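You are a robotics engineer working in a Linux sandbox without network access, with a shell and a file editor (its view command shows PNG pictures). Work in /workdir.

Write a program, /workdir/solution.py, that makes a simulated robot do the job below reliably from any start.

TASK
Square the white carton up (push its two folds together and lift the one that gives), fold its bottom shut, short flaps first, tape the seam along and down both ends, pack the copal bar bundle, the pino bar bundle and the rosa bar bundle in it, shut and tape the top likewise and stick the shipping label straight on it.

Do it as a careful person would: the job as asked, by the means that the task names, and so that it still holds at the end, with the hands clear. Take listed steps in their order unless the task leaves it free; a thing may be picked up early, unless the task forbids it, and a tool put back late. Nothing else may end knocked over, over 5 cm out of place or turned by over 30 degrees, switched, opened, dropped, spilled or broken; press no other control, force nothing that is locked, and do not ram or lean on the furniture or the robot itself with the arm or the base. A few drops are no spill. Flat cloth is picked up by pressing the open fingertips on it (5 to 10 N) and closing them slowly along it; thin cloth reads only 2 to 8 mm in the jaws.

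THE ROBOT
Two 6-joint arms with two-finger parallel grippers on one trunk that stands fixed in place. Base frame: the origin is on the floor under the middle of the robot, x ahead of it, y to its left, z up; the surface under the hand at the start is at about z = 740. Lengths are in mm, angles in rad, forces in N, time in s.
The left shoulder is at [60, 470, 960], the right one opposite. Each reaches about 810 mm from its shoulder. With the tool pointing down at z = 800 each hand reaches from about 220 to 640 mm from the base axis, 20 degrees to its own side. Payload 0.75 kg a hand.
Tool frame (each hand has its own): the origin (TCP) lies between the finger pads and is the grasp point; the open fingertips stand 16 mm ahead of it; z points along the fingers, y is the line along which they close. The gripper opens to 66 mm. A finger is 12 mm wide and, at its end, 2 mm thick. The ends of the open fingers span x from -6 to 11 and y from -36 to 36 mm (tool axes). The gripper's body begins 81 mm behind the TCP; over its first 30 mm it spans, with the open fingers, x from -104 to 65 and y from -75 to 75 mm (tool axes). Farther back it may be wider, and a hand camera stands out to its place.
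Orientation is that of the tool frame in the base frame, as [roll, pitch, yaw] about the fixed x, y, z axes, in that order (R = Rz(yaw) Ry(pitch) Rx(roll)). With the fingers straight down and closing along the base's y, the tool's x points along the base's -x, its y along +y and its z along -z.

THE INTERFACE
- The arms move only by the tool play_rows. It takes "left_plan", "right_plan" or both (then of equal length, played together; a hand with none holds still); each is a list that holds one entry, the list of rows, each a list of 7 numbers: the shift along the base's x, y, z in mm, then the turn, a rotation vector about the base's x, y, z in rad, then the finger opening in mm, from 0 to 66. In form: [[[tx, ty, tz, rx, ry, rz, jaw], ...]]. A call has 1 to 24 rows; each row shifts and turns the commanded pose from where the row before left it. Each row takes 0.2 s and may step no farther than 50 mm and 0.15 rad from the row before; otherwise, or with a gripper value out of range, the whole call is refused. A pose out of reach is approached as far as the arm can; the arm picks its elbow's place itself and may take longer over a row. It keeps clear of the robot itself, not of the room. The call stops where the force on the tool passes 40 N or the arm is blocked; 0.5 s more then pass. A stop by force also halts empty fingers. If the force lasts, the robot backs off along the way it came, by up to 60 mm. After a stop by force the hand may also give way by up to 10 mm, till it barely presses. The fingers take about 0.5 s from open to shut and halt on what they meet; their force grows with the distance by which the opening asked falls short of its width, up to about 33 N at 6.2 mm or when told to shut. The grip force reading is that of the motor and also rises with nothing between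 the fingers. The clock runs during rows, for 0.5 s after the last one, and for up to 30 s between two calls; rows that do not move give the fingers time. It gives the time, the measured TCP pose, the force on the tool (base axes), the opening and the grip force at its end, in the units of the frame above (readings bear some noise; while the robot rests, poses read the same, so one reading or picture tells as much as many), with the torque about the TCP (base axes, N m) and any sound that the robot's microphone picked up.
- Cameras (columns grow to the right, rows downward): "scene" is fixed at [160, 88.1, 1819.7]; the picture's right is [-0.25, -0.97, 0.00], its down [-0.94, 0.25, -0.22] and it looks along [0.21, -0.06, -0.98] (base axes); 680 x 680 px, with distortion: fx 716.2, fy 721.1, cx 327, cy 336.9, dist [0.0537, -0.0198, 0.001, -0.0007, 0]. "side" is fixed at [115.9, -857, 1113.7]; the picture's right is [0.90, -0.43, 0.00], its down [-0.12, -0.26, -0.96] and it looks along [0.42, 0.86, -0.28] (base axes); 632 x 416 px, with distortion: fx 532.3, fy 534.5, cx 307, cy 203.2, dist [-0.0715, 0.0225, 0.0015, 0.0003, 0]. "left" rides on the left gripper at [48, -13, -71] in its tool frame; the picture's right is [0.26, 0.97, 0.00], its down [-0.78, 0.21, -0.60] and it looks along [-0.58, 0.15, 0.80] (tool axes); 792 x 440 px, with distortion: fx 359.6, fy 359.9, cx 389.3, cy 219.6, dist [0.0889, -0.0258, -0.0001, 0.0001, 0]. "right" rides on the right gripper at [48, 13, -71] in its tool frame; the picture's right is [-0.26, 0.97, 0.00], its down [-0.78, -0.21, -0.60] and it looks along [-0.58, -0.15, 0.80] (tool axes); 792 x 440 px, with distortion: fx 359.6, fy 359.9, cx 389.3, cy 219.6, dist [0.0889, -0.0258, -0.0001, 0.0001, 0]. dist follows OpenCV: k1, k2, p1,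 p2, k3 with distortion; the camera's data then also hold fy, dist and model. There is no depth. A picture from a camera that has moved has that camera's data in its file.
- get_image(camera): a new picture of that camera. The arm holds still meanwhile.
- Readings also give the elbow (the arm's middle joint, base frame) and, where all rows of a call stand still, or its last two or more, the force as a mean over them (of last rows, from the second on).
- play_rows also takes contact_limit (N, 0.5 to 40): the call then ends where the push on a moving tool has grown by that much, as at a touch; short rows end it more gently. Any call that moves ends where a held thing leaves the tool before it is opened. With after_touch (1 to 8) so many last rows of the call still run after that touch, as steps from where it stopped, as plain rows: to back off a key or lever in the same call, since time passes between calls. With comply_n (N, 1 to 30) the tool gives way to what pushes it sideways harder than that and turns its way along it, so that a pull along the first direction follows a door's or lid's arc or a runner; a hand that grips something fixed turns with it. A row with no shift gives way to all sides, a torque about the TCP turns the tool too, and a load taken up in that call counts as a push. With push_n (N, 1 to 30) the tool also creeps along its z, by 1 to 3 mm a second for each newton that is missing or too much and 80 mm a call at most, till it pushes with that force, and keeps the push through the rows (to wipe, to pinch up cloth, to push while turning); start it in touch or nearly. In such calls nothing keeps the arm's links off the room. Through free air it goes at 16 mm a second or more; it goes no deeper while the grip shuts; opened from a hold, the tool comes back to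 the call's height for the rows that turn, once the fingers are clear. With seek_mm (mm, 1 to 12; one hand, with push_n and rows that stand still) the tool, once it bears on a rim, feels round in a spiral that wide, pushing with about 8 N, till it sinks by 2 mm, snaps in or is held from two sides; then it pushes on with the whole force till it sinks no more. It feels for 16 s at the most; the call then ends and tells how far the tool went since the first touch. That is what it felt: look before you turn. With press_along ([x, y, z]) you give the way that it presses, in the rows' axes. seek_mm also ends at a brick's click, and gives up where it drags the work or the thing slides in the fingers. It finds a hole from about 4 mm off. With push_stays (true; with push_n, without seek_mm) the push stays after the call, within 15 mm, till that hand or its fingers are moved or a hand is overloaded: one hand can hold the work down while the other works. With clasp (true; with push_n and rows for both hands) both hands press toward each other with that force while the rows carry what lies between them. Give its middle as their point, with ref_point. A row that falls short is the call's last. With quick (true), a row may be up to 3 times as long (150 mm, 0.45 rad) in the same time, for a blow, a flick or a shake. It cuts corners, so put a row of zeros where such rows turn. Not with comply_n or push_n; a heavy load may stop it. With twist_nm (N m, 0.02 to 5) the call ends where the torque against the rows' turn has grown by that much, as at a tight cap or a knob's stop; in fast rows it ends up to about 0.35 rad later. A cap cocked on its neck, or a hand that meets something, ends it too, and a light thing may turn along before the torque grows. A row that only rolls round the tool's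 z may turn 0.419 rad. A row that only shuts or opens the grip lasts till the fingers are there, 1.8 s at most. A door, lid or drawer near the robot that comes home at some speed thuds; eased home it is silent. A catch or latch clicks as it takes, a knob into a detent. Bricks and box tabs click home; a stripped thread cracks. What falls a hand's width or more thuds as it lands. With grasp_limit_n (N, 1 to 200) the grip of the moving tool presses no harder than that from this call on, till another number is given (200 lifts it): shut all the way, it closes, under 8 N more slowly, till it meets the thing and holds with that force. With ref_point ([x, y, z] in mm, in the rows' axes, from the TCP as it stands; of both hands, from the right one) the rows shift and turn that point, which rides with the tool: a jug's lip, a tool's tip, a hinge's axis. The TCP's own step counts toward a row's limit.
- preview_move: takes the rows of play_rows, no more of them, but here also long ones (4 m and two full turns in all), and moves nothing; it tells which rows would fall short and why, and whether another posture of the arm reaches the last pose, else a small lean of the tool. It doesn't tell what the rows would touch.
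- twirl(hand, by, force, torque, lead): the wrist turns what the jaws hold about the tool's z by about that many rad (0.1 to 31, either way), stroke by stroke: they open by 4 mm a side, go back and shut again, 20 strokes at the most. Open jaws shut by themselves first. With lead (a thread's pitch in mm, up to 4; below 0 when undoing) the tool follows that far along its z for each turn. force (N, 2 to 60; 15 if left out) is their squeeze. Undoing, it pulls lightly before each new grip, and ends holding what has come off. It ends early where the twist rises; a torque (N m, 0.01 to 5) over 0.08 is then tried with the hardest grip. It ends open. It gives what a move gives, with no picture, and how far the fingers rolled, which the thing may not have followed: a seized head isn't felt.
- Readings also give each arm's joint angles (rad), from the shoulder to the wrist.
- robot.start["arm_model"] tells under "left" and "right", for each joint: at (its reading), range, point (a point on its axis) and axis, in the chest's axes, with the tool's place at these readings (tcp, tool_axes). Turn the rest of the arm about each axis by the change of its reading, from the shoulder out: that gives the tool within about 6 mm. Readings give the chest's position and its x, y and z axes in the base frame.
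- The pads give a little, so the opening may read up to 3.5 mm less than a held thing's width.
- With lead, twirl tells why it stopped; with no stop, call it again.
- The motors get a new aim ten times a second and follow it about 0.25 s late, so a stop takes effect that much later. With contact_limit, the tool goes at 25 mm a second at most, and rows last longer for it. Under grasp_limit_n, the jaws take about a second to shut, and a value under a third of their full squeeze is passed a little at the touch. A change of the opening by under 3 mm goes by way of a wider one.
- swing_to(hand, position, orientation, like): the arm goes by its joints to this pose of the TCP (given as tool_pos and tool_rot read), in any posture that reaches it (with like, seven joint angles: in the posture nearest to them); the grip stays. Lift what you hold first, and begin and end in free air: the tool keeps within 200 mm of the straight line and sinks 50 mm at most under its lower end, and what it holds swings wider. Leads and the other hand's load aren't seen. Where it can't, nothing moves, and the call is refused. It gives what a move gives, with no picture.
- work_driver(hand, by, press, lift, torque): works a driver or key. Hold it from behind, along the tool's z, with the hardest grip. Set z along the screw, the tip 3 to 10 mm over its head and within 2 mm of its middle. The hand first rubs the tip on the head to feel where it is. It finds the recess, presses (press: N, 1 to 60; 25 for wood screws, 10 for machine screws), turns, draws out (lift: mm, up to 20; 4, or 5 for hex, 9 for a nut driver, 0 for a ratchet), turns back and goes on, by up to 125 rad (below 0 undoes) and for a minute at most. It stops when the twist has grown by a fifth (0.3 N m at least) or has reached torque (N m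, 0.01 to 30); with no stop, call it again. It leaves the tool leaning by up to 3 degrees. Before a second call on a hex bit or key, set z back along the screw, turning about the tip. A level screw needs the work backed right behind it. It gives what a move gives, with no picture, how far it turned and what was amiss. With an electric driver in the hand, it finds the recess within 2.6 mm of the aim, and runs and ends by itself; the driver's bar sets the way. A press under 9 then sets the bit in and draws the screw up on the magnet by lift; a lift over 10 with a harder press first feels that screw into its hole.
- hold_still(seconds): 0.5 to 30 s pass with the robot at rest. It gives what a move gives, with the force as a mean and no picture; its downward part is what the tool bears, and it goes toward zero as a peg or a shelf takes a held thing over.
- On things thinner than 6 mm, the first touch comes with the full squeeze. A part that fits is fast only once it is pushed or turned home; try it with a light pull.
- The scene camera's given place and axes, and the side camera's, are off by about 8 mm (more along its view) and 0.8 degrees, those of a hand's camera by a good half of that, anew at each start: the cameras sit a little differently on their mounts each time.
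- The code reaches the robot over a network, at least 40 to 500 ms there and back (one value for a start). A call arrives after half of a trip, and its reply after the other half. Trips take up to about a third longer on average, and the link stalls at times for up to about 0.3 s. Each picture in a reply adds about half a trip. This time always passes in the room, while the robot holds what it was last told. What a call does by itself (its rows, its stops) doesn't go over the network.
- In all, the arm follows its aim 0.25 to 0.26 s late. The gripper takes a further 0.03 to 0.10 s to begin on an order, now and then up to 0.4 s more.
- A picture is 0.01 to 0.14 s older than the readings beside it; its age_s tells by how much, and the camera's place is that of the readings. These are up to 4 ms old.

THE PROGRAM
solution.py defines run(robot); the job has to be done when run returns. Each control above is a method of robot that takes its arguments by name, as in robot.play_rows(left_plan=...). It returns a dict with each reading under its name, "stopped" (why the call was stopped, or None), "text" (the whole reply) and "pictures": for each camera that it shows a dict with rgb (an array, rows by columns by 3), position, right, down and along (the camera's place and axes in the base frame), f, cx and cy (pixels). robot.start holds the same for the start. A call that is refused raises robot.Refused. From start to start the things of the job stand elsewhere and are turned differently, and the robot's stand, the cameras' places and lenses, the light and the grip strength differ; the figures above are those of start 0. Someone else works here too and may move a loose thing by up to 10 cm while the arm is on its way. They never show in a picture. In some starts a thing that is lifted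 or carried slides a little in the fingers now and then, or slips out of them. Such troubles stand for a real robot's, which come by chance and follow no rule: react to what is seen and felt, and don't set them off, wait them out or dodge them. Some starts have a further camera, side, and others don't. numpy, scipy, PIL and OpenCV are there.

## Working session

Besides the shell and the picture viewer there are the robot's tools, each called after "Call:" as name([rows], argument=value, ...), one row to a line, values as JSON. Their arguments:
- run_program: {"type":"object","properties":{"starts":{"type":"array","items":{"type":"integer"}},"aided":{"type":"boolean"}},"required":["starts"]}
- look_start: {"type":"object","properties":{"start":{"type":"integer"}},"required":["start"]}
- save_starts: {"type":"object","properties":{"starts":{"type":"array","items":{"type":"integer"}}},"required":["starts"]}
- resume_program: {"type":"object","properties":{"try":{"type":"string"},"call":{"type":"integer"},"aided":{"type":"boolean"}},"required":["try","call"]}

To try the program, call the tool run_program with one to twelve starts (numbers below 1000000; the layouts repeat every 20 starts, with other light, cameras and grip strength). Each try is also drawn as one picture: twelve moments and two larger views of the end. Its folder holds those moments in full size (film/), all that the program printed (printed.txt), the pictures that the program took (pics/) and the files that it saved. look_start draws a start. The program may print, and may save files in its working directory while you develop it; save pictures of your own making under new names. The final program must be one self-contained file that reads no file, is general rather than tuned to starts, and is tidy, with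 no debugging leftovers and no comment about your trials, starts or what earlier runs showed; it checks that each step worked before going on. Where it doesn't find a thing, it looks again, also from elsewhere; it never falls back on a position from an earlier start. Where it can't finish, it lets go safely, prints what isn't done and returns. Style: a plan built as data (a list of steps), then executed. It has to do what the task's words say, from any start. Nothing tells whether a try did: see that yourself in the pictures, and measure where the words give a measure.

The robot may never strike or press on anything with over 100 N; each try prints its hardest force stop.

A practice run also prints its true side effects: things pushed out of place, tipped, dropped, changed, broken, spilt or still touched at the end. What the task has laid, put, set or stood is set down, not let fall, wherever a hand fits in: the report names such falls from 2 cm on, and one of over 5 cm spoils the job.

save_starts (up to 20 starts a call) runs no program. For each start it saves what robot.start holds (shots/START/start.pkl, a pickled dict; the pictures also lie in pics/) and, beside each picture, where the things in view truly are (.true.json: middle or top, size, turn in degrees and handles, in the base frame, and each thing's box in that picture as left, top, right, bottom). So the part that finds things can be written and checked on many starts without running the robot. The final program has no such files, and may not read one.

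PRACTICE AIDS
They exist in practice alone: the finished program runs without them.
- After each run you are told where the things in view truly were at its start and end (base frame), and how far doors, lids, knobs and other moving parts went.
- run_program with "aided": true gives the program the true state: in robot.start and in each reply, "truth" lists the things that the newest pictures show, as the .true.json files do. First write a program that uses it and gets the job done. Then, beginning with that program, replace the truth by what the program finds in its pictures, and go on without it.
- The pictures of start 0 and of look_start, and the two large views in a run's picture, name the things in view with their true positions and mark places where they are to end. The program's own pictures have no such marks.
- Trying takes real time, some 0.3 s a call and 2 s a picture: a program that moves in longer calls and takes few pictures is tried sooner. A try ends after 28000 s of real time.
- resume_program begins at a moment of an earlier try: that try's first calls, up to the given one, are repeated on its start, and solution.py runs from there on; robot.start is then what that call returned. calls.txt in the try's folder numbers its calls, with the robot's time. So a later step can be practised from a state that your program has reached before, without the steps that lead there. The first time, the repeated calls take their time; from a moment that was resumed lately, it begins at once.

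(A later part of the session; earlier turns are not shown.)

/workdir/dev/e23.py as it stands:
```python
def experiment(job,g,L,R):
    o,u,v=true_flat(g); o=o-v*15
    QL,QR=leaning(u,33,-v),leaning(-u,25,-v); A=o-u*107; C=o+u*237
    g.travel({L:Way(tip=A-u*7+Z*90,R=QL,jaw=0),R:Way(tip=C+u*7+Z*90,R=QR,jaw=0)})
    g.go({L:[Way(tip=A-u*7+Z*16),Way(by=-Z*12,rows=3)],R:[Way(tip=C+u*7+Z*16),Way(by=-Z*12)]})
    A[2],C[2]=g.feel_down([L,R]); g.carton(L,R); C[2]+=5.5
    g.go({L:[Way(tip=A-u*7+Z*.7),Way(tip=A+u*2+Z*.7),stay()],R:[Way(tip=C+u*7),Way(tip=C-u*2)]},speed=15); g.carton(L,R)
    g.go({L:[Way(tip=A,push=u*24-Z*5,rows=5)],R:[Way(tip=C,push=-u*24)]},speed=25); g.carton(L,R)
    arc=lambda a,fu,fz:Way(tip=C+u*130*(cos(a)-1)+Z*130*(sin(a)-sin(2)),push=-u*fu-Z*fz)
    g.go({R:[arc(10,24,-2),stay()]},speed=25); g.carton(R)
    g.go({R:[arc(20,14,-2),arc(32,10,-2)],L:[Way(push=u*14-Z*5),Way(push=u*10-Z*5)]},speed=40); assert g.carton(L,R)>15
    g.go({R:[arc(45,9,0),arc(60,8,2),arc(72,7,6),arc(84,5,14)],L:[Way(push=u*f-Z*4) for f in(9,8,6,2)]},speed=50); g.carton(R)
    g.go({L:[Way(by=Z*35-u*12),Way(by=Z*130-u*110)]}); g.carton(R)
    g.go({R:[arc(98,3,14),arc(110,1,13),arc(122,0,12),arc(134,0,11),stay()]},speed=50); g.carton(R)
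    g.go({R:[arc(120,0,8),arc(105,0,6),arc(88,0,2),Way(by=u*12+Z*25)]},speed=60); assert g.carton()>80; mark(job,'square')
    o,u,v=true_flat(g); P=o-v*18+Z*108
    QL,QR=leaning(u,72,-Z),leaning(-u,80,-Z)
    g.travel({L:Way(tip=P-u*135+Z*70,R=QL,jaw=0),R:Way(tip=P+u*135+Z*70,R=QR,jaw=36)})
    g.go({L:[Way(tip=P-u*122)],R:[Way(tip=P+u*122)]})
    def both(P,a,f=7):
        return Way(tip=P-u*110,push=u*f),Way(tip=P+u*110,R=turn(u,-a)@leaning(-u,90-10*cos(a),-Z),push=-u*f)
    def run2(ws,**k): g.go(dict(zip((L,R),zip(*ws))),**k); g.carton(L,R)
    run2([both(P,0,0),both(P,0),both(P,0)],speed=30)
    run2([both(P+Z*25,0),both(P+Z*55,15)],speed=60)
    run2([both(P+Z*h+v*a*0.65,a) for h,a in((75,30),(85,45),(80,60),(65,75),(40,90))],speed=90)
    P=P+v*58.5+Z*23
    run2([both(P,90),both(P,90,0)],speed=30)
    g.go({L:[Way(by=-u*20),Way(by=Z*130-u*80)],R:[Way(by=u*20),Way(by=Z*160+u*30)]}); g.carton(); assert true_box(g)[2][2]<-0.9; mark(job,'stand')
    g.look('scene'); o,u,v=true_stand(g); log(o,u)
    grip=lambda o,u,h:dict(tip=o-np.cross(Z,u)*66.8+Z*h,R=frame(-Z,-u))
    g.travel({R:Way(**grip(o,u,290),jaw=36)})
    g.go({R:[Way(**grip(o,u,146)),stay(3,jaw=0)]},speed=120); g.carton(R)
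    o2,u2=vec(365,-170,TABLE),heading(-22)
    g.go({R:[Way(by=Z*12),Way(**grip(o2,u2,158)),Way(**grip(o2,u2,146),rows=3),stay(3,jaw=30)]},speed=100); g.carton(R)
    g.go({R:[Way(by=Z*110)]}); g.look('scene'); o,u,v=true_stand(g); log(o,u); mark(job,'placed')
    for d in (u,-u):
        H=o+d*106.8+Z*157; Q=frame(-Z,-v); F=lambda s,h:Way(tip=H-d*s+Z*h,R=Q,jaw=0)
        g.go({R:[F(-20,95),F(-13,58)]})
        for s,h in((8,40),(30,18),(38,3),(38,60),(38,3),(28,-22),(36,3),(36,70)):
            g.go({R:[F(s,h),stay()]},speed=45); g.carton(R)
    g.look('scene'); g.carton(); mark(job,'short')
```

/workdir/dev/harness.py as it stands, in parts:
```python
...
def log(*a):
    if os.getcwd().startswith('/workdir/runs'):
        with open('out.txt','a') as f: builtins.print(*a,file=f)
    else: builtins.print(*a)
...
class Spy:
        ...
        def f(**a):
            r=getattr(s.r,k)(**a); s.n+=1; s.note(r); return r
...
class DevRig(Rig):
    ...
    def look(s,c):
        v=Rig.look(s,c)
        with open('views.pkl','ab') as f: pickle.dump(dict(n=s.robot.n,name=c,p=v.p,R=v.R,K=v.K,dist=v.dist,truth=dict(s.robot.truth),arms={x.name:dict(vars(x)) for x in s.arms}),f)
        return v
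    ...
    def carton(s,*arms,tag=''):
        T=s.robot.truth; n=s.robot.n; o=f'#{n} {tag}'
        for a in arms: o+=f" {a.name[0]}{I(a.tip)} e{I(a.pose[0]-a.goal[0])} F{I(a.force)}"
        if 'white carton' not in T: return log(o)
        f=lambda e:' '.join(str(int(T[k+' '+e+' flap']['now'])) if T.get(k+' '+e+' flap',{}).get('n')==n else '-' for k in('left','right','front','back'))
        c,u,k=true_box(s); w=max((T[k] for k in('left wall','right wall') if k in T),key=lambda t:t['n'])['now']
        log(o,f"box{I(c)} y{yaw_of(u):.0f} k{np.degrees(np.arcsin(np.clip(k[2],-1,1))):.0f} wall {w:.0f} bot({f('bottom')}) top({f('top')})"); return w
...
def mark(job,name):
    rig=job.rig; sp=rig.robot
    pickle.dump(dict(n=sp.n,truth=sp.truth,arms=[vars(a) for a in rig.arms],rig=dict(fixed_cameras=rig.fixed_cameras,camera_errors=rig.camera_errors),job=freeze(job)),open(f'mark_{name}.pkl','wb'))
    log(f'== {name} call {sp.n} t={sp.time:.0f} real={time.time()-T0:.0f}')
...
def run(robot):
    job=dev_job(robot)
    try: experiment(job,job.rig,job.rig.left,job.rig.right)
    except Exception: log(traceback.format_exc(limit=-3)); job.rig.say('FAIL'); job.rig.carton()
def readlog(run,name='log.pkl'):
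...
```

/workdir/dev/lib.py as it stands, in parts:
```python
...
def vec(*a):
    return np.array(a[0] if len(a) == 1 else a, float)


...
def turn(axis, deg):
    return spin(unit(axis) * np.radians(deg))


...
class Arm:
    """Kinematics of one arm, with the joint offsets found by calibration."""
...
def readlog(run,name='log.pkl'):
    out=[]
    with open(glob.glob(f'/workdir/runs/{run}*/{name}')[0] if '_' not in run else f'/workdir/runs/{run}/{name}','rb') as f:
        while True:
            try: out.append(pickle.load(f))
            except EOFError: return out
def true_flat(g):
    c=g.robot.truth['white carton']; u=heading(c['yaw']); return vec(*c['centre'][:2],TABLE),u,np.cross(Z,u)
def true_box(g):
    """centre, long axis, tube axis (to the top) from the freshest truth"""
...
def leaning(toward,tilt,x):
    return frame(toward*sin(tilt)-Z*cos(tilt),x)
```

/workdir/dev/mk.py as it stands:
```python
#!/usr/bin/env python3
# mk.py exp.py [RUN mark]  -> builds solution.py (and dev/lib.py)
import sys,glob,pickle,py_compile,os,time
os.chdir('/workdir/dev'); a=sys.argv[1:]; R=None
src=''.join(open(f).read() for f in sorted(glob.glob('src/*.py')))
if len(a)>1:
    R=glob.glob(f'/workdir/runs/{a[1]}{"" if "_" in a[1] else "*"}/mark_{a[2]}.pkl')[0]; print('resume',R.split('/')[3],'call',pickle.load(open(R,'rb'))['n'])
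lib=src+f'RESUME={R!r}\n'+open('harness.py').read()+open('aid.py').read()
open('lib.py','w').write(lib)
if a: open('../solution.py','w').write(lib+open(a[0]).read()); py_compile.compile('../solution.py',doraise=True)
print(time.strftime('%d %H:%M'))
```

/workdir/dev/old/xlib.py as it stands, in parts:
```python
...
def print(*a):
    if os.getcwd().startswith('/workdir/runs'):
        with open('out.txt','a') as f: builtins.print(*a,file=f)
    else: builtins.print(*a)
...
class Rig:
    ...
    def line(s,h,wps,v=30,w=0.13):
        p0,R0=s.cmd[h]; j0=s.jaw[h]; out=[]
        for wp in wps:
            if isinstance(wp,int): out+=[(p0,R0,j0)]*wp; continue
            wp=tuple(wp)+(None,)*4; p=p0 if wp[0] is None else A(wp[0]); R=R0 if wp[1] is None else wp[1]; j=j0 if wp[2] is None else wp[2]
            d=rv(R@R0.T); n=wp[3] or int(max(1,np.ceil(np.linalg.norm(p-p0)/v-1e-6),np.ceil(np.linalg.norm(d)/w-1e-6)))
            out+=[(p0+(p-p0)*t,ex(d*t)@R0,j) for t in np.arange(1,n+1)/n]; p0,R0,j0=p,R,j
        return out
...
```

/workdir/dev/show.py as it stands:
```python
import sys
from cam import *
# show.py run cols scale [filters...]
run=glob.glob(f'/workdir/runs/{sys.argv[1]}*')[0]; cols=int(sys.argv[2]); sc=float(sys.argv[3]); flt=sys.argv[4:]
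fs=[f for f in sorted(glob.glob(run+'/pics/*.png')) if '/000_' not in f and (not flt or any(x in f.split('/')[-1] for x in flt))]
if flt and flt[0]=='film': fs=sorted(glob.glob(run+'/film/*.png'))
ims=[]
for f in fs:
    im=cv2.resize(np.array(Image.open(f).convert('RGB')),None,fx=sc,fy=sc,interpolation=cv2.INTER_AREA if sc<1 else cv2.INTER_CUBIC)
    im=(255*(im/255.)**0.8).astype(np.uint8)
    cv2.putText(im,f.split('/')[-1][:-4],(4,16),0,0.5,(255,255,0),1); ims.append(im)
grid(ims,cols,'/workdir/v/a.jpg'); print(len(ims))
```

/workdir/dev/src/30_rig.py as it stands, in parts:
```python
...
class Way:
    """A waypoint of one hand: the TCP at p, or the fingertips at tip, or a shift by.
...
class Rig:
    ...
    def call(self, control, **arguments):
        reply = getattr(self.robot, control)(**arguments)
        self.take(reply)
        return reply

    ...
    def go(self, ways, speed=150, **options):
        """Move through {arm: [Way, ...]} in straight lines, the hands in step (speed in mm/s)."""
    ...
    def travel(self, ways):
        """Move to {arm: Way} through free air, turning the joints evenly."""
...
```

Call:
resume_program(try="022_start4", call=96, aided=true)

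```text
start 4: the program ran to its end; ended at 186 s after 17 calls; force stops 1, the hardest at 47 N; side effects: order carton right is still touched; order carton right bottom is still touched; picture: runs/025_start4/film.png
truly, at the start (base frame, mm): white carton middle [377.0, -93.0, 742.0], turned -88.0 degrees; copal bar bundle middle [352.0, 61.0, 753.0], turned -81.0 degrees; white carton inside top [335.0, -95.0, 808.0], turned -88.0 degrees; pino bar bundle middle [299.0, 151.0, 753.0], turned -110.0 degrees; rosa bar bundle middle [296.0, 290.0, 753.0], turned 119.0 degrees; shipping label middle [471.0, 183.0, 815.0], turned -72.0 degrees; label feeder middle [507.0, 195.0, 777.0], turned -72.0 degrees; white carton left bottom flap middle [298.0, -56.0, 748.0], turned to 0.0 degrees (shut 90.0, open 0.0); white carton front bottom flap middle [296.0, -96.0, 742.0], turned to 0.0 degrees (shut 90.0, open 0.0); white carton left wall middle [376.0, -53.0, 748.0], turned to 2.0 degrees (shut 90.0, open 0.0); white carton left top flap middle [453.0, -50.0, 748.0], turned to 0.0 degrees (shut 90.0, open 0.0); white carton back bottom flap middle [302.0, -226.0, 750.0], turned to 0.0 degrees (shut 90.0, open 0.0); white carton front top flap middle [459.0, -90.0, 742.0], turned to 0.0 degrees (shut 90.0, open 0.0); white carton back wall middle [383.0, -223.0, 750.0], turned to 178.0 degrees (shut 90.0, open 0.0); white carton right bottom flap middle [307.0, -266.0, 744.0], turned to -0.0 degrees (shut 90.0, open 0.0); white carton right wall middle [384.0, -263.0, 744.0], turned to 2.0 degrees (shut 90.0, open 0.0)
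truly, at the end (base frame, mm): white carton middle [359.0, -128.0, 742.0], turned -87.0 degrees; copal bar bundle middle [352.0, 61.0, 753.0], turned -81.0 degrees; white carton inside top [317.0, -130.0, 808.0], turned -87.0 degrees; pino bar bundle middle [299.0, 151.0, 753.0], turned -110.0 degrees; rosa bar bundle middle [296.0, 290.0, 753.0], turned 119.0 degrees; shipping label middle [471.0, 183.0, 815.0], turned -72.0 degrees; white carton left wall middle [354.0, -29.0, 808.0], turned to 82.8 degrees (shut 90.0, open 0.0); white carton right wall middle [364.0, -243.0, 808.0], turned to 82.8 degrees (shut 90.0, open 0.0); white carton left bottom flap middle [277.0, -33.0, 808.0], turned to 0.0 degrees (shut 90.0, open 0.0); white carton right bottom flap middle [287.0, -247.0, 808.0], turned to -0.0 degrees (shut 90.0, open 0.0); white carton left top flap middle [432.0, -26.0, 808.0], turned to 0.0 degrees (shut 90.0, open 0.0); white carton back wall middle [360.0, -144.0, 874.0], turned to 97.2 degrees (shut 90.0, open 0.0); white carton right top flap middle [442.0, -239.0, 808.0], turned to -0.0 degrees (shut 90.0, open 0.0); white carton back bottom flap middle [278.0, -148.0, 874.0], turned to 0.0 degrees (shut 90.0, open 0.0); white carton back top flap middle [441.0, -140.0, 874.0], turned to 0.0 degrees (shut 90.0, open 0.0); white carton front bottom flap middle [278.0, -132.0, 742.0], turned to 0.2 degrees (shut 90.0, open 0.0)
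truly, parts that move: white carton left bottom flap turns from 90 (shut) to 0 (open) degrees: 0 at the start, 0 to 0 on the way, 0 at the end; white carton front bottom flap turns from 90 (shut) to 0 (open) degrees: 0 at the start, 0 to 0.2 on the way, 0.2 at the end; white carton left wall turns from 90 (shut) to 0 (open) degrees: 2 at the start, 2 to 135 on the way, 82.8 at the end; white carton left top flap turns from 90 (shut) to 0 (open) degrees: 0 at the start, 0 to 0 on the way, 0 at the end; white carton back bottom flap turns from 90 (shut) to 0 (open) degrees: 0 at the start, 0 to 0 on the way, 0 at the end; white carton front top flap turns from 90 (shut) to 0 (open) degrees: 0 at the start, 0 to 0 on the way, 0 at the end; white carton back wall turns from 90 (shut) to 0 (open) degrees: 178 at the start, 45 to 178 on the way, 97.2 at the end; white carton right bottom flap turns from 90 (shut) to 0 (open) degrees: -0 at the start, -0 to -0 on the way, -0 at the end
```

```bash
cd /workdir; dev/o 025
```

```text
23:40
--- 025_start4
#103 l[344 -4 741] e[2 -2 4] F[-2 5 4] r[356 -359 740] e[2 0 2] F[-6 -2 9] box[361 -115 740] y-88 k-0 wall 2 bot(0 0 0 0) top(0 0 - 0)
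#104 l[344 -10 743] e[2 0 1] F[-2 3 2] r[357 -350 747] e[3 1 1] F[1 -2 -1] box[362 -113 740] y-88 k-0 wall 2 bot(0 0 0 0) top(0 0 - 0)
#105 l[342 -10 742] e[0 -1 2] F[4 7 1] r[355 -349 747] e[0 4 1] F[0 -12 0] box[360 -112 740] y-88 k-0 wall 2 bot(0 0 0 0) top(0 0 - 0)
#106 r[354 -346 766] e[0 4 2] F[3 -14 -1] box[359 -112 740] y-88 k-0 wall 11 bot(0 0 0 0) top(0 0 - 0)
#107 l[341 -7 741] e[-1 1 1] F[0 3 -1] r[354 -329 813] e[0 4 2] F[0 -3 -3] box[359 -110 740] y-88 k-0 wall 29 bot(0 0 0 0) top(0 0 - 0)
#108 r[350 -236 872] e[0 0 1] F[-3 -6 11] box[359 -121 809] y-89 k0 wall 82 bot(0 0 0 0) top(0 0 - 0)
#109 r[350 -234 872] e[0 2 1] F[-4 -5 11] box[359 -119 808] y-89 k0 wall 82 bot(0 0 0 0) top(0 0 - 0)
#110 r[347 -133 837] e[1 -1 2] F[-3 -7 11] box[357 -72 787] y-88 k-2 wall 135 bot(0 0 0 0) top(- 0 0 0)
#111 box[359 -141 808] y-88 k-0 wall 80 bot(0 0 0 0) top(0 0 - 0)
== square call 111 t=180 real=60
#113 186s | l [337 -7 850] e[1 2 3] r[0 0 0] F[2 -2 -3] w0 | r [348 -251 880] e[4 1 31] r[3 -4 0] F[1 -2 5] w41 {'stopped': 'stopped in row 3 (right hand): the force on the tool passed its limit at 47 N (the readings are
Traceback (most recent call last):
 File "solution.py",line 579,in experiment
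 g.go({L:[Way(tip=P-u*122)],R:[Way(tip=P+u*122)]})
 ~~~~^^^^^^^^^^^^^^^^^^^^^^^^^^^^^^^^^^^^^^^^^^^^^
 File "solution.py",line 386,in go
 self.play({arm: path[1:] for arm,path in paths.items()},**options)
 ~~~~~~~~~^^^^^^^^^^^^^^^^^^^^^^^^^^^^^^^^^^^^^^^^^^^^^^^^^^^^^^^^^^^
 File "solution.py",line 374,in play
 raise Trouble(f"a move was cut short ({reply['stopped'] or 'out of reach'})")
<run_path>.Trouble: a move was cut short (stopped in row 3 (right hand): the force on the tool passed its limit at 47 N (the readings are from after the stop); the commanded pose is now the measured one)

#113 186s FAIL | l [337 -7 850] e[0 0 0] r[0 0 0] F[2 -2 -3] w0 | r [348 -251 880] e[0 0 0] r[0 0 0] F[1 -2 5] w41
#113 box[359 -137 808] y-88 k-0 wall 83 bot(0 0 0 0) top(0 0 - 0)
```

```bash
cd /workdir/dev; python3 - <<'E'
s=open('e23.py').read()
s=s.replace("    g.go({R:[arc(120,0,8),arc(105,0,6),arc(88,0,2),Way(by=u*12+Z*25)]},speed=60)","    g.call('hold_still',seconds=8)\n    g.go({R:[arc(120,0,8),arc(105,0,5),arc(97,0,0),Way(by=u*8+Z*25)]},speed=60)")
open('e23.py','w').write(s)
E
./mk.py e23.py 022 flat
```

```text
resume 022_start4 call 96
22 23:40
```

Call:
resume_program(try="022_start4", call=96, aided=true)

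```text
start 4: the program ran to its end; ended at 207 s after 23 calls; force stops 0; side effects: none; picture: runs/026_start4/film.png
truly, at the start (base frame, mm): white carton middle [377.0, -93.0, 742.0], turned -88.0 degrees; copal bar bundle middle [352.0, 61.0, 753.0], turned -81.0 degrees; white carton inside top [335.0, -95.0, 808.0], turned -88.0 degrees; pino bar bundle middle [299.0, 151.0, 753.0], turned -110.0 degrees; rosa bar bundle middle [296.0, 290.0, 753.0], turned 119.0 degrees; shipping label middle [471.0, 183.0, 815.0], turned -72.0 degrees; label feeder middle [507.0, 195.0, 777.0], turned -72.0 degrees; white carton left bottom flap middle [298.0, -56.0, 748.0], turned to 0.0 degrees (shut 90.0, open 0.0); white carton front bottom flap middle [296.0, -96.0, 742.0], turned to 0.0 degrees (shut 90.0, open 0.0); white carton left wall middle [376.0, -53.0, 748.0], turned to 2.0 degrees (shut 90.0, open 0.0); white carton left top flap middle [453.0, -50.0, 748.0], turned to 0.0 degrees (shut 90.0, open 0.0); white carton back bottom flap middle [302.0, -226.0, 750.0], turned to 0.0 degrees (shut 90.0, open 0.0); white carton front top flap middle [459.0, -90.0, 742.0], turned to 0.0 degrees (shut 90.0, open 0.0); white carton back wall middle [383.0, -223.0, 750.0], turned to 178.0 degrees (shut 90.0, open 0.0); white carton right bottom flap middle [307.0, -266.0, 744.0], turned to -0.0 degrees (shut 90.0, open 0.0); white carton right wall middle [384.0, -263.0, 744.0], turned to 2.0 degrees (shut 90.0, open 0.0)
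truly, at the end (base frame, mm): white carton middle [317.0, -132.0, 742.0], turned -70.0 degrees; copal bar bundle middle [352.0, 61.0, 753.0], turned -81.0 degrees; white carton inside top [277.0, -147.0, 808.0], turned -70.0 degrees; pino bar bundle middle [299.0, 151.0, 753.0], turned -110.0 degrees; rosa bar bundle middle [296.0, 290.0, 753.0], turned 119.0 degrees; shipping label middle [471.0, 183.0, 815.0], turned -72.0 degrees; white carton left top flap middle [356.0, -13.0, 808.0], turned to 0.0 degrees (shut 90.0, open 0.0); white carton back wall middle [323.0, -148.0, 874.0], turned to 97.8 degrees (shut 90.0, open 0.0); white carton right wall middle [357.0, -241.0, 808.0], turned to 82.2 degrees (shut 90.0, open 0.0); white carton back top flap middle [399.0, -120.0, 874.0], turned to 0.0 degrees (shut 90.0, open 0.0); white carton right top flap middle [430.0, -214.0, 808.0], turned to 0.0 degrees (shut 90.0, open 0.0); white carton back bottom flap middle [247.0, -176.0, 874.0], turned to 0.1 degrees (shut 90.0, open 0.0); white carton right bottom flap middle [284.0, -267.0, 808.0], turned to 0.0 degrees (shut 90.0, open 0.0); white carton left wall middle [283.0, -40.0, 808.0], turned to 82.2 degrees (shut 90.0, open 0.0); label feeder middle [507.0, 195.0, 777.0], turned -72.0 degrees; white carton left bottom flap middle [210.0, -67.0, 808.0], turned to 0.0 degrees (shut 90.0, open 0.0)
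truly, parts that move: white carton left bottom flap turns from 90 (shut) to 0 (open) degrees: 0 at the start, 0 to 0 on the way, 0 at the end; white carton front bottom flap turns from 90 (shut) to 0 (open) degrees: 0 at the start, 0 to 0.1 on the way, 0.1 at the end; white carton left wall turns from 90 (shut) to 0 (open) degrees: 2 at the start, 2 to 135 on the way, 82.2 at the end; white carton left top flap turns from 90 (shut) to 0 (open) degrees: 0 at the start, 0 to 0 on the way, 0 at the end; white carton back bottom flap turns from 90 (shut) to 0 (open) degrees: 0 at the start, 0 to 0.1 on the way, 0.1 at the end; white carton front top flap turns from 90 (shut) to 0 (open) degrees: 0 at the start, 0 to 2.3 on the way, 2.3 at the end; white carton back wall turns from 90 (shut) to 0 (open) degrees: 178 at the start, 45 to 178 on the way, 97.8 at the end; white carton right bottom flap turns from 90 (shut) to 0 (open) degrees: -0 at the start, -0 to -0 on the way, 0 at the end
```

```bash
cd /workdir; dev/o 026 | tail -n +9
```

```text
#109 r[350 -235 872] e[0 1 2] F[-3 -5 10] box[360 -120 808] y-89 k0 wall 83 bot(0 0 0 0) top(0 0 - 0)
#110 r[348 -133 837] e[1 -1 2] F[-2 -7 11] box[358 -73 787] y-88 k-2 wall 135 bot(0 0 0 0) top(- 0 0 0)
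#112 box[359 -129 809] y-88 k-0 wall 92 bot(0 0 0 0) top(0 0 - 0)
== square call 112 t=188 real=75
#115 l[338 -23 850] e[1 -2 2] F[-4 9 4] r[344 -240 848] e[-1 2 0] F[-3 -7 4] box[359 -129 809] y-88 k-0 wall 91 bot(0 0 0 0) top(0 0 - 0)
#116 l[334 -22 902] e[-3 -1 -1] F[1 1 -3] r[342 -238 902] e[-3 3 -1] F[-2 -1 -3] box[336 -125 854] y-87 k-24 wall 87 bot(0 0 0 0) top(0 0 - 0)
#117 l[398 -23 897] e[2 -3 9] F[-2 6 5] r[405 -239 891] e[1 1 2] F[-2 -4 4] box[378 -126 866] y-86 k-56 wall 83 bot(0 0 0 0) top(0 0 - 0)
#118 l[399 -21 875] e[3 -1 4] F[0 1 1] r[405 -238 870] e[2 1 -1] F[-2 0 3] box[371 -128 869] y-85 k-50 wall 82 bot(0 0 - 0) top(0 0 2 0)
#119 box[320 -142 808] y-70 k-0 wall 82 bot(0 0 - 0) top(0 0 - 0)
Traceback (most recent call last):
 File "solution.py",line 536,in run
 try: experiment(job,job.rig,job.rig.left,job.rig.right)
 ~~~~~~~~~~^^^^^^^^^^^^^^^^^^^^^^^^^^^^^^^^^^^^^^^^
 File "solution.py",line 589,in experiment
 g.go({L:[Way(by=-u*20),Way(by=Z*130-u*80)],R:[Way(by=u*20),Way(by=Z*160+u*30)]}); g.carton(); assert true_box(g)[2][2]<-0.9; mark(job,'stand')
 ^^^^^^^^^^^^^^^^^^^^^^
AssertionError

#119 207s FAIL | l [392 80 1000] e[0 0 -1] r[0 0 0] F[1 -2 -1] w0 | r [403 -289 1031] e[-2 1 0] r[0 0 0] F[-1 1 -2] w36
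#119 box[320 -142 808] y-70 k-0 wall 82 bot(0 0 - 0) top(0 0 - 0)
```

```bash
cd /workdir/dev; python3 - <<'E'
s=open('harness.py').read().replace("log(traceback.format_exc(limit=-3))","log('EXC',repr(e),[f'{f.name}:{f.line[:70]}' for f in traceback.extract_tb(e.__traceback__)[1:] if f.name not in('go','play')])").replace("except Exception: log('EXC'","except Exception as e: log('EXC'"); open('harness.py','w').write(s)
s=open('e23.py').read()
b=s.index("    g.look('scene'); o,u,v=true_stand")
s='''def experiment(job,g,L,R):
    o,u,v=true_flat(g); P=o-v*34+Z*69
    QL,QR=leaning(u,60,-Z),leaning(-u,55,-Z)
    g.travel({L:Way(tip=P-u*150+Z*100,R=QL,jaw=0),R:Way(tip=P+u*150+Z*100,R=QR,jaw=0)})
    g.go({L:[Way(tip=P-u*128)],R:[Way(tip=P+u*135)]}); g.carton()
    def both(P,a,f=11):
        return Way(tip=P-u*111,R=QL@turn(Z,-a),push=u*f),Way(tip=P+u*111,R=QR@turn(Z,a),push=-u*f)
    def run2(ws,**k): g.go(dict(zip((L,R),zip(*ws))),**k); g.carton(L,R)
    run2([both(P,0,0),both(P,0),both(P,0)],speed=30)
    run2([both(P+Z*108+v*30,0)]*3,speed=80)
    run2([both(P+Z*108+v*30,28)]*2,speed=90)
    P=P+v*30+Z*78
    run2([both(P,28),both(P,28,0),both(P,28,-5)],speed=30)
    g.go({L:[Way(by=-u*20),Way(by=Z*130-u*80)],R:[Way(by=u*20),Way(by=Z*160+u*30)]}); g.carton(); assert true_box(g)[2][2]<-0.9; mark(job,'stand')
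'''+s[b:]
s=s.replace("    g.look('scene'); g.carton(); mark","    g.call('hold_still',seconds=10); g.look('scene'); g.carton(); mark")
open('e27.py','w').write(s)
E
./mk.py e27.py 026 square; python3 -O dry.py 4 | grep -e SLACK -e time
```

```text
resume 026_start4 call 112
22 23:43
SLACK -7 right [ 353.5   -2.2 1008. ] [1.01, 0.9, 0.3, -0.0, 1.94, 0.97] g.go({R:[F(-20,95),F(-13,58)]})
time 80
```

Call:
resume_program(try="026_start4", call=112, aided=true)

```text
start 4: the program ran to its end; ended at 205 s after 7 calls; force stops 0; side effects: none; picture: runs/027_start4/film.png
truly, at the start (base frame, mm): white carton middle [377.0, -93.0, 742.0], turned -88.0 degrees; copal bar bundle middle [352.0, 61.0, 753.0], turned -81.0 degrees; white carton inside top [335.0, -95.0, 808.0], turned -88.0 degrees; pino bar bundle middle [299.0, 151.0, 753.0], turned -110.0 degrees; rosa bar bundle middle [296.0, 290.0, 753.0], turned 119.0 degrees; shipping label middle [471.0, 183.0, 815.0], turned -72.0 degrees; label feeder middle [507.0, 195.0, 777.0], turned -72.0 degrees; white carton left bottom flap middle [298.0, -56.0, 748.0], turned to 0.0 degrees (shut 90.0, open 0.0); white carton front bottom flap middle [296.0, -96.0, 742.0], turned to 0.0 degrees (shut 90.0, open 0.0); white carton left wall middle [376.0, -53.0, 748.0], turned to 2.0 degrees (shut 90.0, open 0.0); white carton left top flap middle [453.0, -50.0, 748.0], turned to 0.0 degrees (shut 90.0, open 0.0); white carton back bottom flap middle [302.0, -226.0, 750.0], turned to 0.0 degrees (shut 90.0, open 0.0); white carton front top flap middle [459.0, -90.0, 742.0], turned to 0.0 degrees (shut 90.0, open 0.0); white carton back wall middle [383.0, -223.0, 750.0], turned to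 178.0 degrees (shut 90.0, open 0.0); white carton right bottom flap middle [307.0, -266.0, 744.0], turned to -0.0 degrees (shut 90.0, open 0.0); white carton right wall middle [384.0, -263.0, 744.0], turned to 2.0 degrees (shut 90.0, open 0.0)
truly, at the end (base frame, mm): white carton middle [380.0, -79.0, 742.0], turned -74.0 degrees; copal bar bundle middle [352.0, 61.0, 753.0], turned -81.0 degrees; white carton inside top [340.0, -91.0, 808.0], turned -74.0 degrees; pino bar bundle middle [299.0, 151.0, 753.0], turned -110.0 degrees; rosa bar bundle middle [296.0, 290.0, 753.0], turned 119.0 degrees; shipping label middle [471.0, 183.0, 815.0], turned -72.0 degrees; white carton left wall middle [355.0, 6.0, 807.0], turned to 73.7 degrees (shut 90.0, open 0.0); white carton left top flap middle [430.0, 27.0, 807.0], turned to 0.0 degrees (shut 90.0, open 0.0); white carton back bottom flap middle [313.0, -137.0, 870.0], turned to 0.0 degrees (shut 90.0, open 0.0); white carton left bottom flap middle [281.0, -16.0, 807.0], turned to 0.0 degrees (shut 90.0, open 0.0); white carton right bottom flap middle [341.0, -220.0, 806.0], turned to 1.4 degrees (shut 90.0, open 0.0); white carton back wall middle [391.0, -114.0, 870.0], turned to 106.3 degrees (shut 90.0, open 0.0); white carton back top flap middle [469.0, -91.0, 870.0], turned to 0.0 degrees (shut 90.0, open 0.0); white carton right wall middle [416.0, -199.0, 806.0], turned to 73.7 degrees (shut 90.0, open 0.0); white carton right top flap middle [490.0, -177.0, 805.0], turned to -0.0 degrees (shut 90.0, open 0.0); label feeder middle [507.0, 195.0, 777.0], turned -72.0 degrees
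truly, parts that move: white carton left bottom flap turns from 90 (shut) to 0 (open) degrees: 0 at the start, 0 to 0 on the way, 0 at the end; white carton front bottom flap turns from 90 (shut) to 0 (open) degrees: 0 at the start, 0 to 0.1 on the way, 0.1 at the end; white carton left wall turns from 90 (shut) to 0 (open) degrees: 2 at the start, 2 to 135 on the way, 73.7 at the end; white carton left top flap turns from 90 (shut) to 0 (open) degrees: 0 at the start, 0 to 0 on the way, 0 at the end; white carton back bottom flap turns from 90 (shut) to 0 (open) degrees: 0 at the start, 0 to 0 on the way, 0 at the end; white carton front top flap turns from 90 (shut) to 0 (open) degrees: 0 at the start, 0 to 0.7 on the way, 0.7 at the end; white carton back wall turns from 90 (shut) to 0 (open) degrees: 178 at the start, 45 to 178 on the way, 106.3 at the end; white carton right bottom flap turns from 90 (shut) to 0 (open) degrees: -0 at the start, -0 to 1.6 on the way, 1.4 at the end
```

```bash
cd /workdir; dev/o 027
```

```text
23:45
--- 027_start4
#114 box[359 -129 809] y-88 k-0 wall 91 bot(0 0 0 0) top(0 0 - 0)
#115 l[321 -23 812] e[0 -2 3] F[-2 10 3] r[328 -241 808] e[-1 2 -1] F[-2 -8 2] box[359 -128 809] y-88 k-0 wall 91 bot(0 0 0 0) top(0 0 - 0)
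#116 l[347 -27 927] e[-4 -6 10] F[0 -1 -2] r[355 -235 918] e[-4 7 1] F[0 1 -3] box[382 -116 870] y-78 k-50 wall 73 bot(0 1 0 0) top(0 0 0 -)
#117 l[348 -27 929] e[-3 -7 12] F[1 0 -1] r[356 -236 919] e[-3 6 2] F[1 2 -2] box[382 -116 870] y-79 k-50 wall 73 bot(0 1 0 0) top(0 0 0 -)
#118 l[356 -17 886] e[4 3 -1] F[1 -1 1] r[361 -244 885] e[2 -1 -2] F[1 0 1] box[386 -98 806] y-74 k-0 wall 74 bot(0 1 0 0) top(0 0 - 0)
#119 box[386 -100 806] y-74 k-0 wall 74 bot(0 1 - 0) top(0 0 - 0)
EXC AssertionError() ['experiment:g.go({L:[Way(by=-u*20),Way(by=Z*130-u*80)],R:[Way(by=u*20),Way(by=Z*16']
#119 205s FAIL | l [349 79 1017] e[2 0 0] r[0 0 0] F[0 0 -2] w0 | r [359 -292 1045] e[-1 0 -2] r[0 0 0] F[-1 1 -2] w0
#119 box[386 -100 806] y-74 k-0 wall 74 bot(0 1 - 0) top(0 0 - 0)
```

```bash
cd /workdir/dev; ls ../runs/027*/film; python3 show.py 027 4 0.6 film; grep -rn -i -m3 "slid\|slip" ../runs/027*/*.txt | cut -c1-300; tail -n 8 ../runs/027*/calls.txt | cut -c1-200
```

```text
00_147s.png
01_156s.png
02_156s.png
03_164s.png
04_164s.png
05_176s.png
06_176s.png
07_188s.png
08_188s.png
09_199s.png
10_199s.png
11_205s.png
12
112 187.9 s play_rows
113 192.3 s play_rows
114 193.8 s play_rows
115 195.8 s play_rows
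116 198.6 s play_rows
117 200.7 s play_rows
118 202.9 s play_rows
119 205.1 s play_rows
```

View /workdir/v/a.jpg

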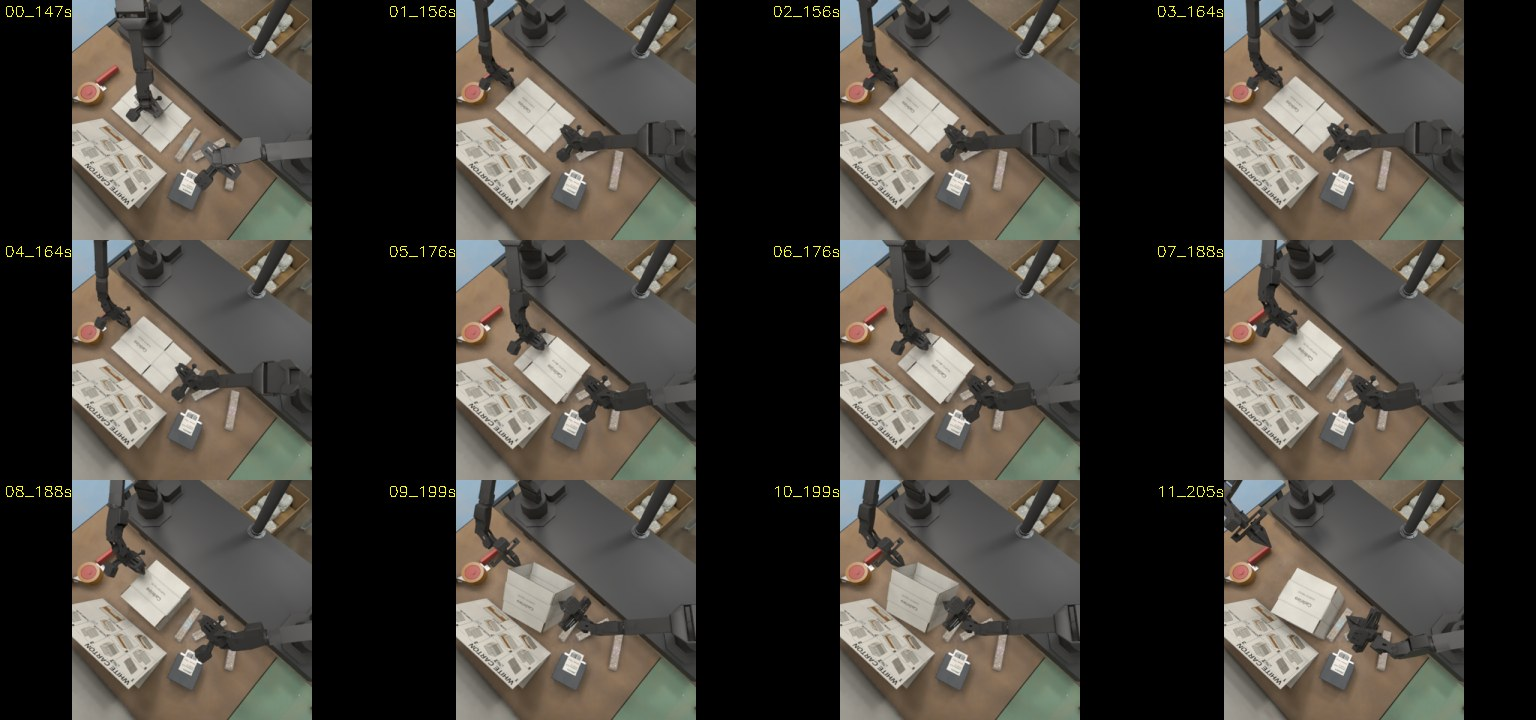

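```bash
cd /workdir/dev; cat > /tmp/c.py <<'E'
import sys; sys.path.insert(0,'/workdir/dev')
from lib import *
for run in ('026','027'):
  for e in readlog(run):
    if e['n']<115 or e['n']>118: continue
    T=e['truth']; o=f"{run} {e['n']}"
    for n,d in e['arms'].items():
        a=Arm(n,d['side']); a.__dict__.update(d); w=T[n+' wall']; f=max(T[n+' bottom flap'],T[n+' top flap'],key=lambda t:t['n']); ax=vec(f['axis']); ax*=np.sign(ax[2]); k=-vec(w['axis'])
        r=a.tip-w['centre']; o+=f" | {n} fresh {w['n']==e['n'],f['n']==e['n']} v {r@k:.0f} up {r@ax:.0f} out {r@np.cross(k,ax):.0f} {w['now']}"
    print(o)
E
python3 /tmp/c.py
```

```text
026 115 | left fresh (True, True) v -17 up 41 out 0 91.2 | right fresh (True, True) v -19 up 39 out 4 91.2
026 116 | left fresh (True, True) v -16 up 45 out 1 86.6 | right fresh (True, True) v -21 up 46 out 4 86.6
026 117 | left fresh (True, True) v -10 up 43 out 1 82.9 | right fresh (True, True) v -12 up 27 out 5 82.9
026 118 | left fresh (True, True) v 21 up 35 out -0 81.9 | right fresh (True, True) v 13 up 18 out 6 81.9
027 115 | left fresh (True, True) v -34 up 3 out 0 91.2 | right fresh (True, True) v -36 up -1 out 4 91.2
027 116 | left fresh (True, True) v -51 up 29 out 1 72.8 | right fresh (True, True) v -73 up -11 out 4 72.8
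027 117 | left fresh (True, True) v -53 up 30 out 1 72.7 | right fresh (True, True) v -73 up -9 out 4 72.7
027 118 | left fresh (True, True) v -6 up 82 out -1 73.7 | right fresh (True, True) v -66 up 84 out 4 73.7
```

```bash
cd /workdir; ls; ls dev dev/src; wc -l dev/src/*.py dev/*.py
```

```text
__pycache__
dev
pics
runs
shots
solution.py
start0
v
dev:
aid.py
cam.py
dry.py
e20.py
e21.py
e23.py
e27.py
harness.py
lib.py
mk.py
o
old
res.py
show.py
src

dev/src:
00_head.py
10_arm.py
20_cam.py
30_rig.py
50_start.py
   82 dev/src/00_head.py
   93 dev/src/10_arm.py
  108 dev/src/20_cam.py
  141 dev/src/30_rig.py
   38 dev/src/50_start.py
   17 dev/aid.py
   41 dev/cam.py
   26 dev/dry.py
   10 dev/e20.py
   19 dev/e21.py
   42 dev/e23.py
   27 dev/e27.py
   80 dev/harness.py
  560 dev/lib.py
   11 dev/mk.py
    9 dev/res.py
   12 dev/show.py
 1316 total
```

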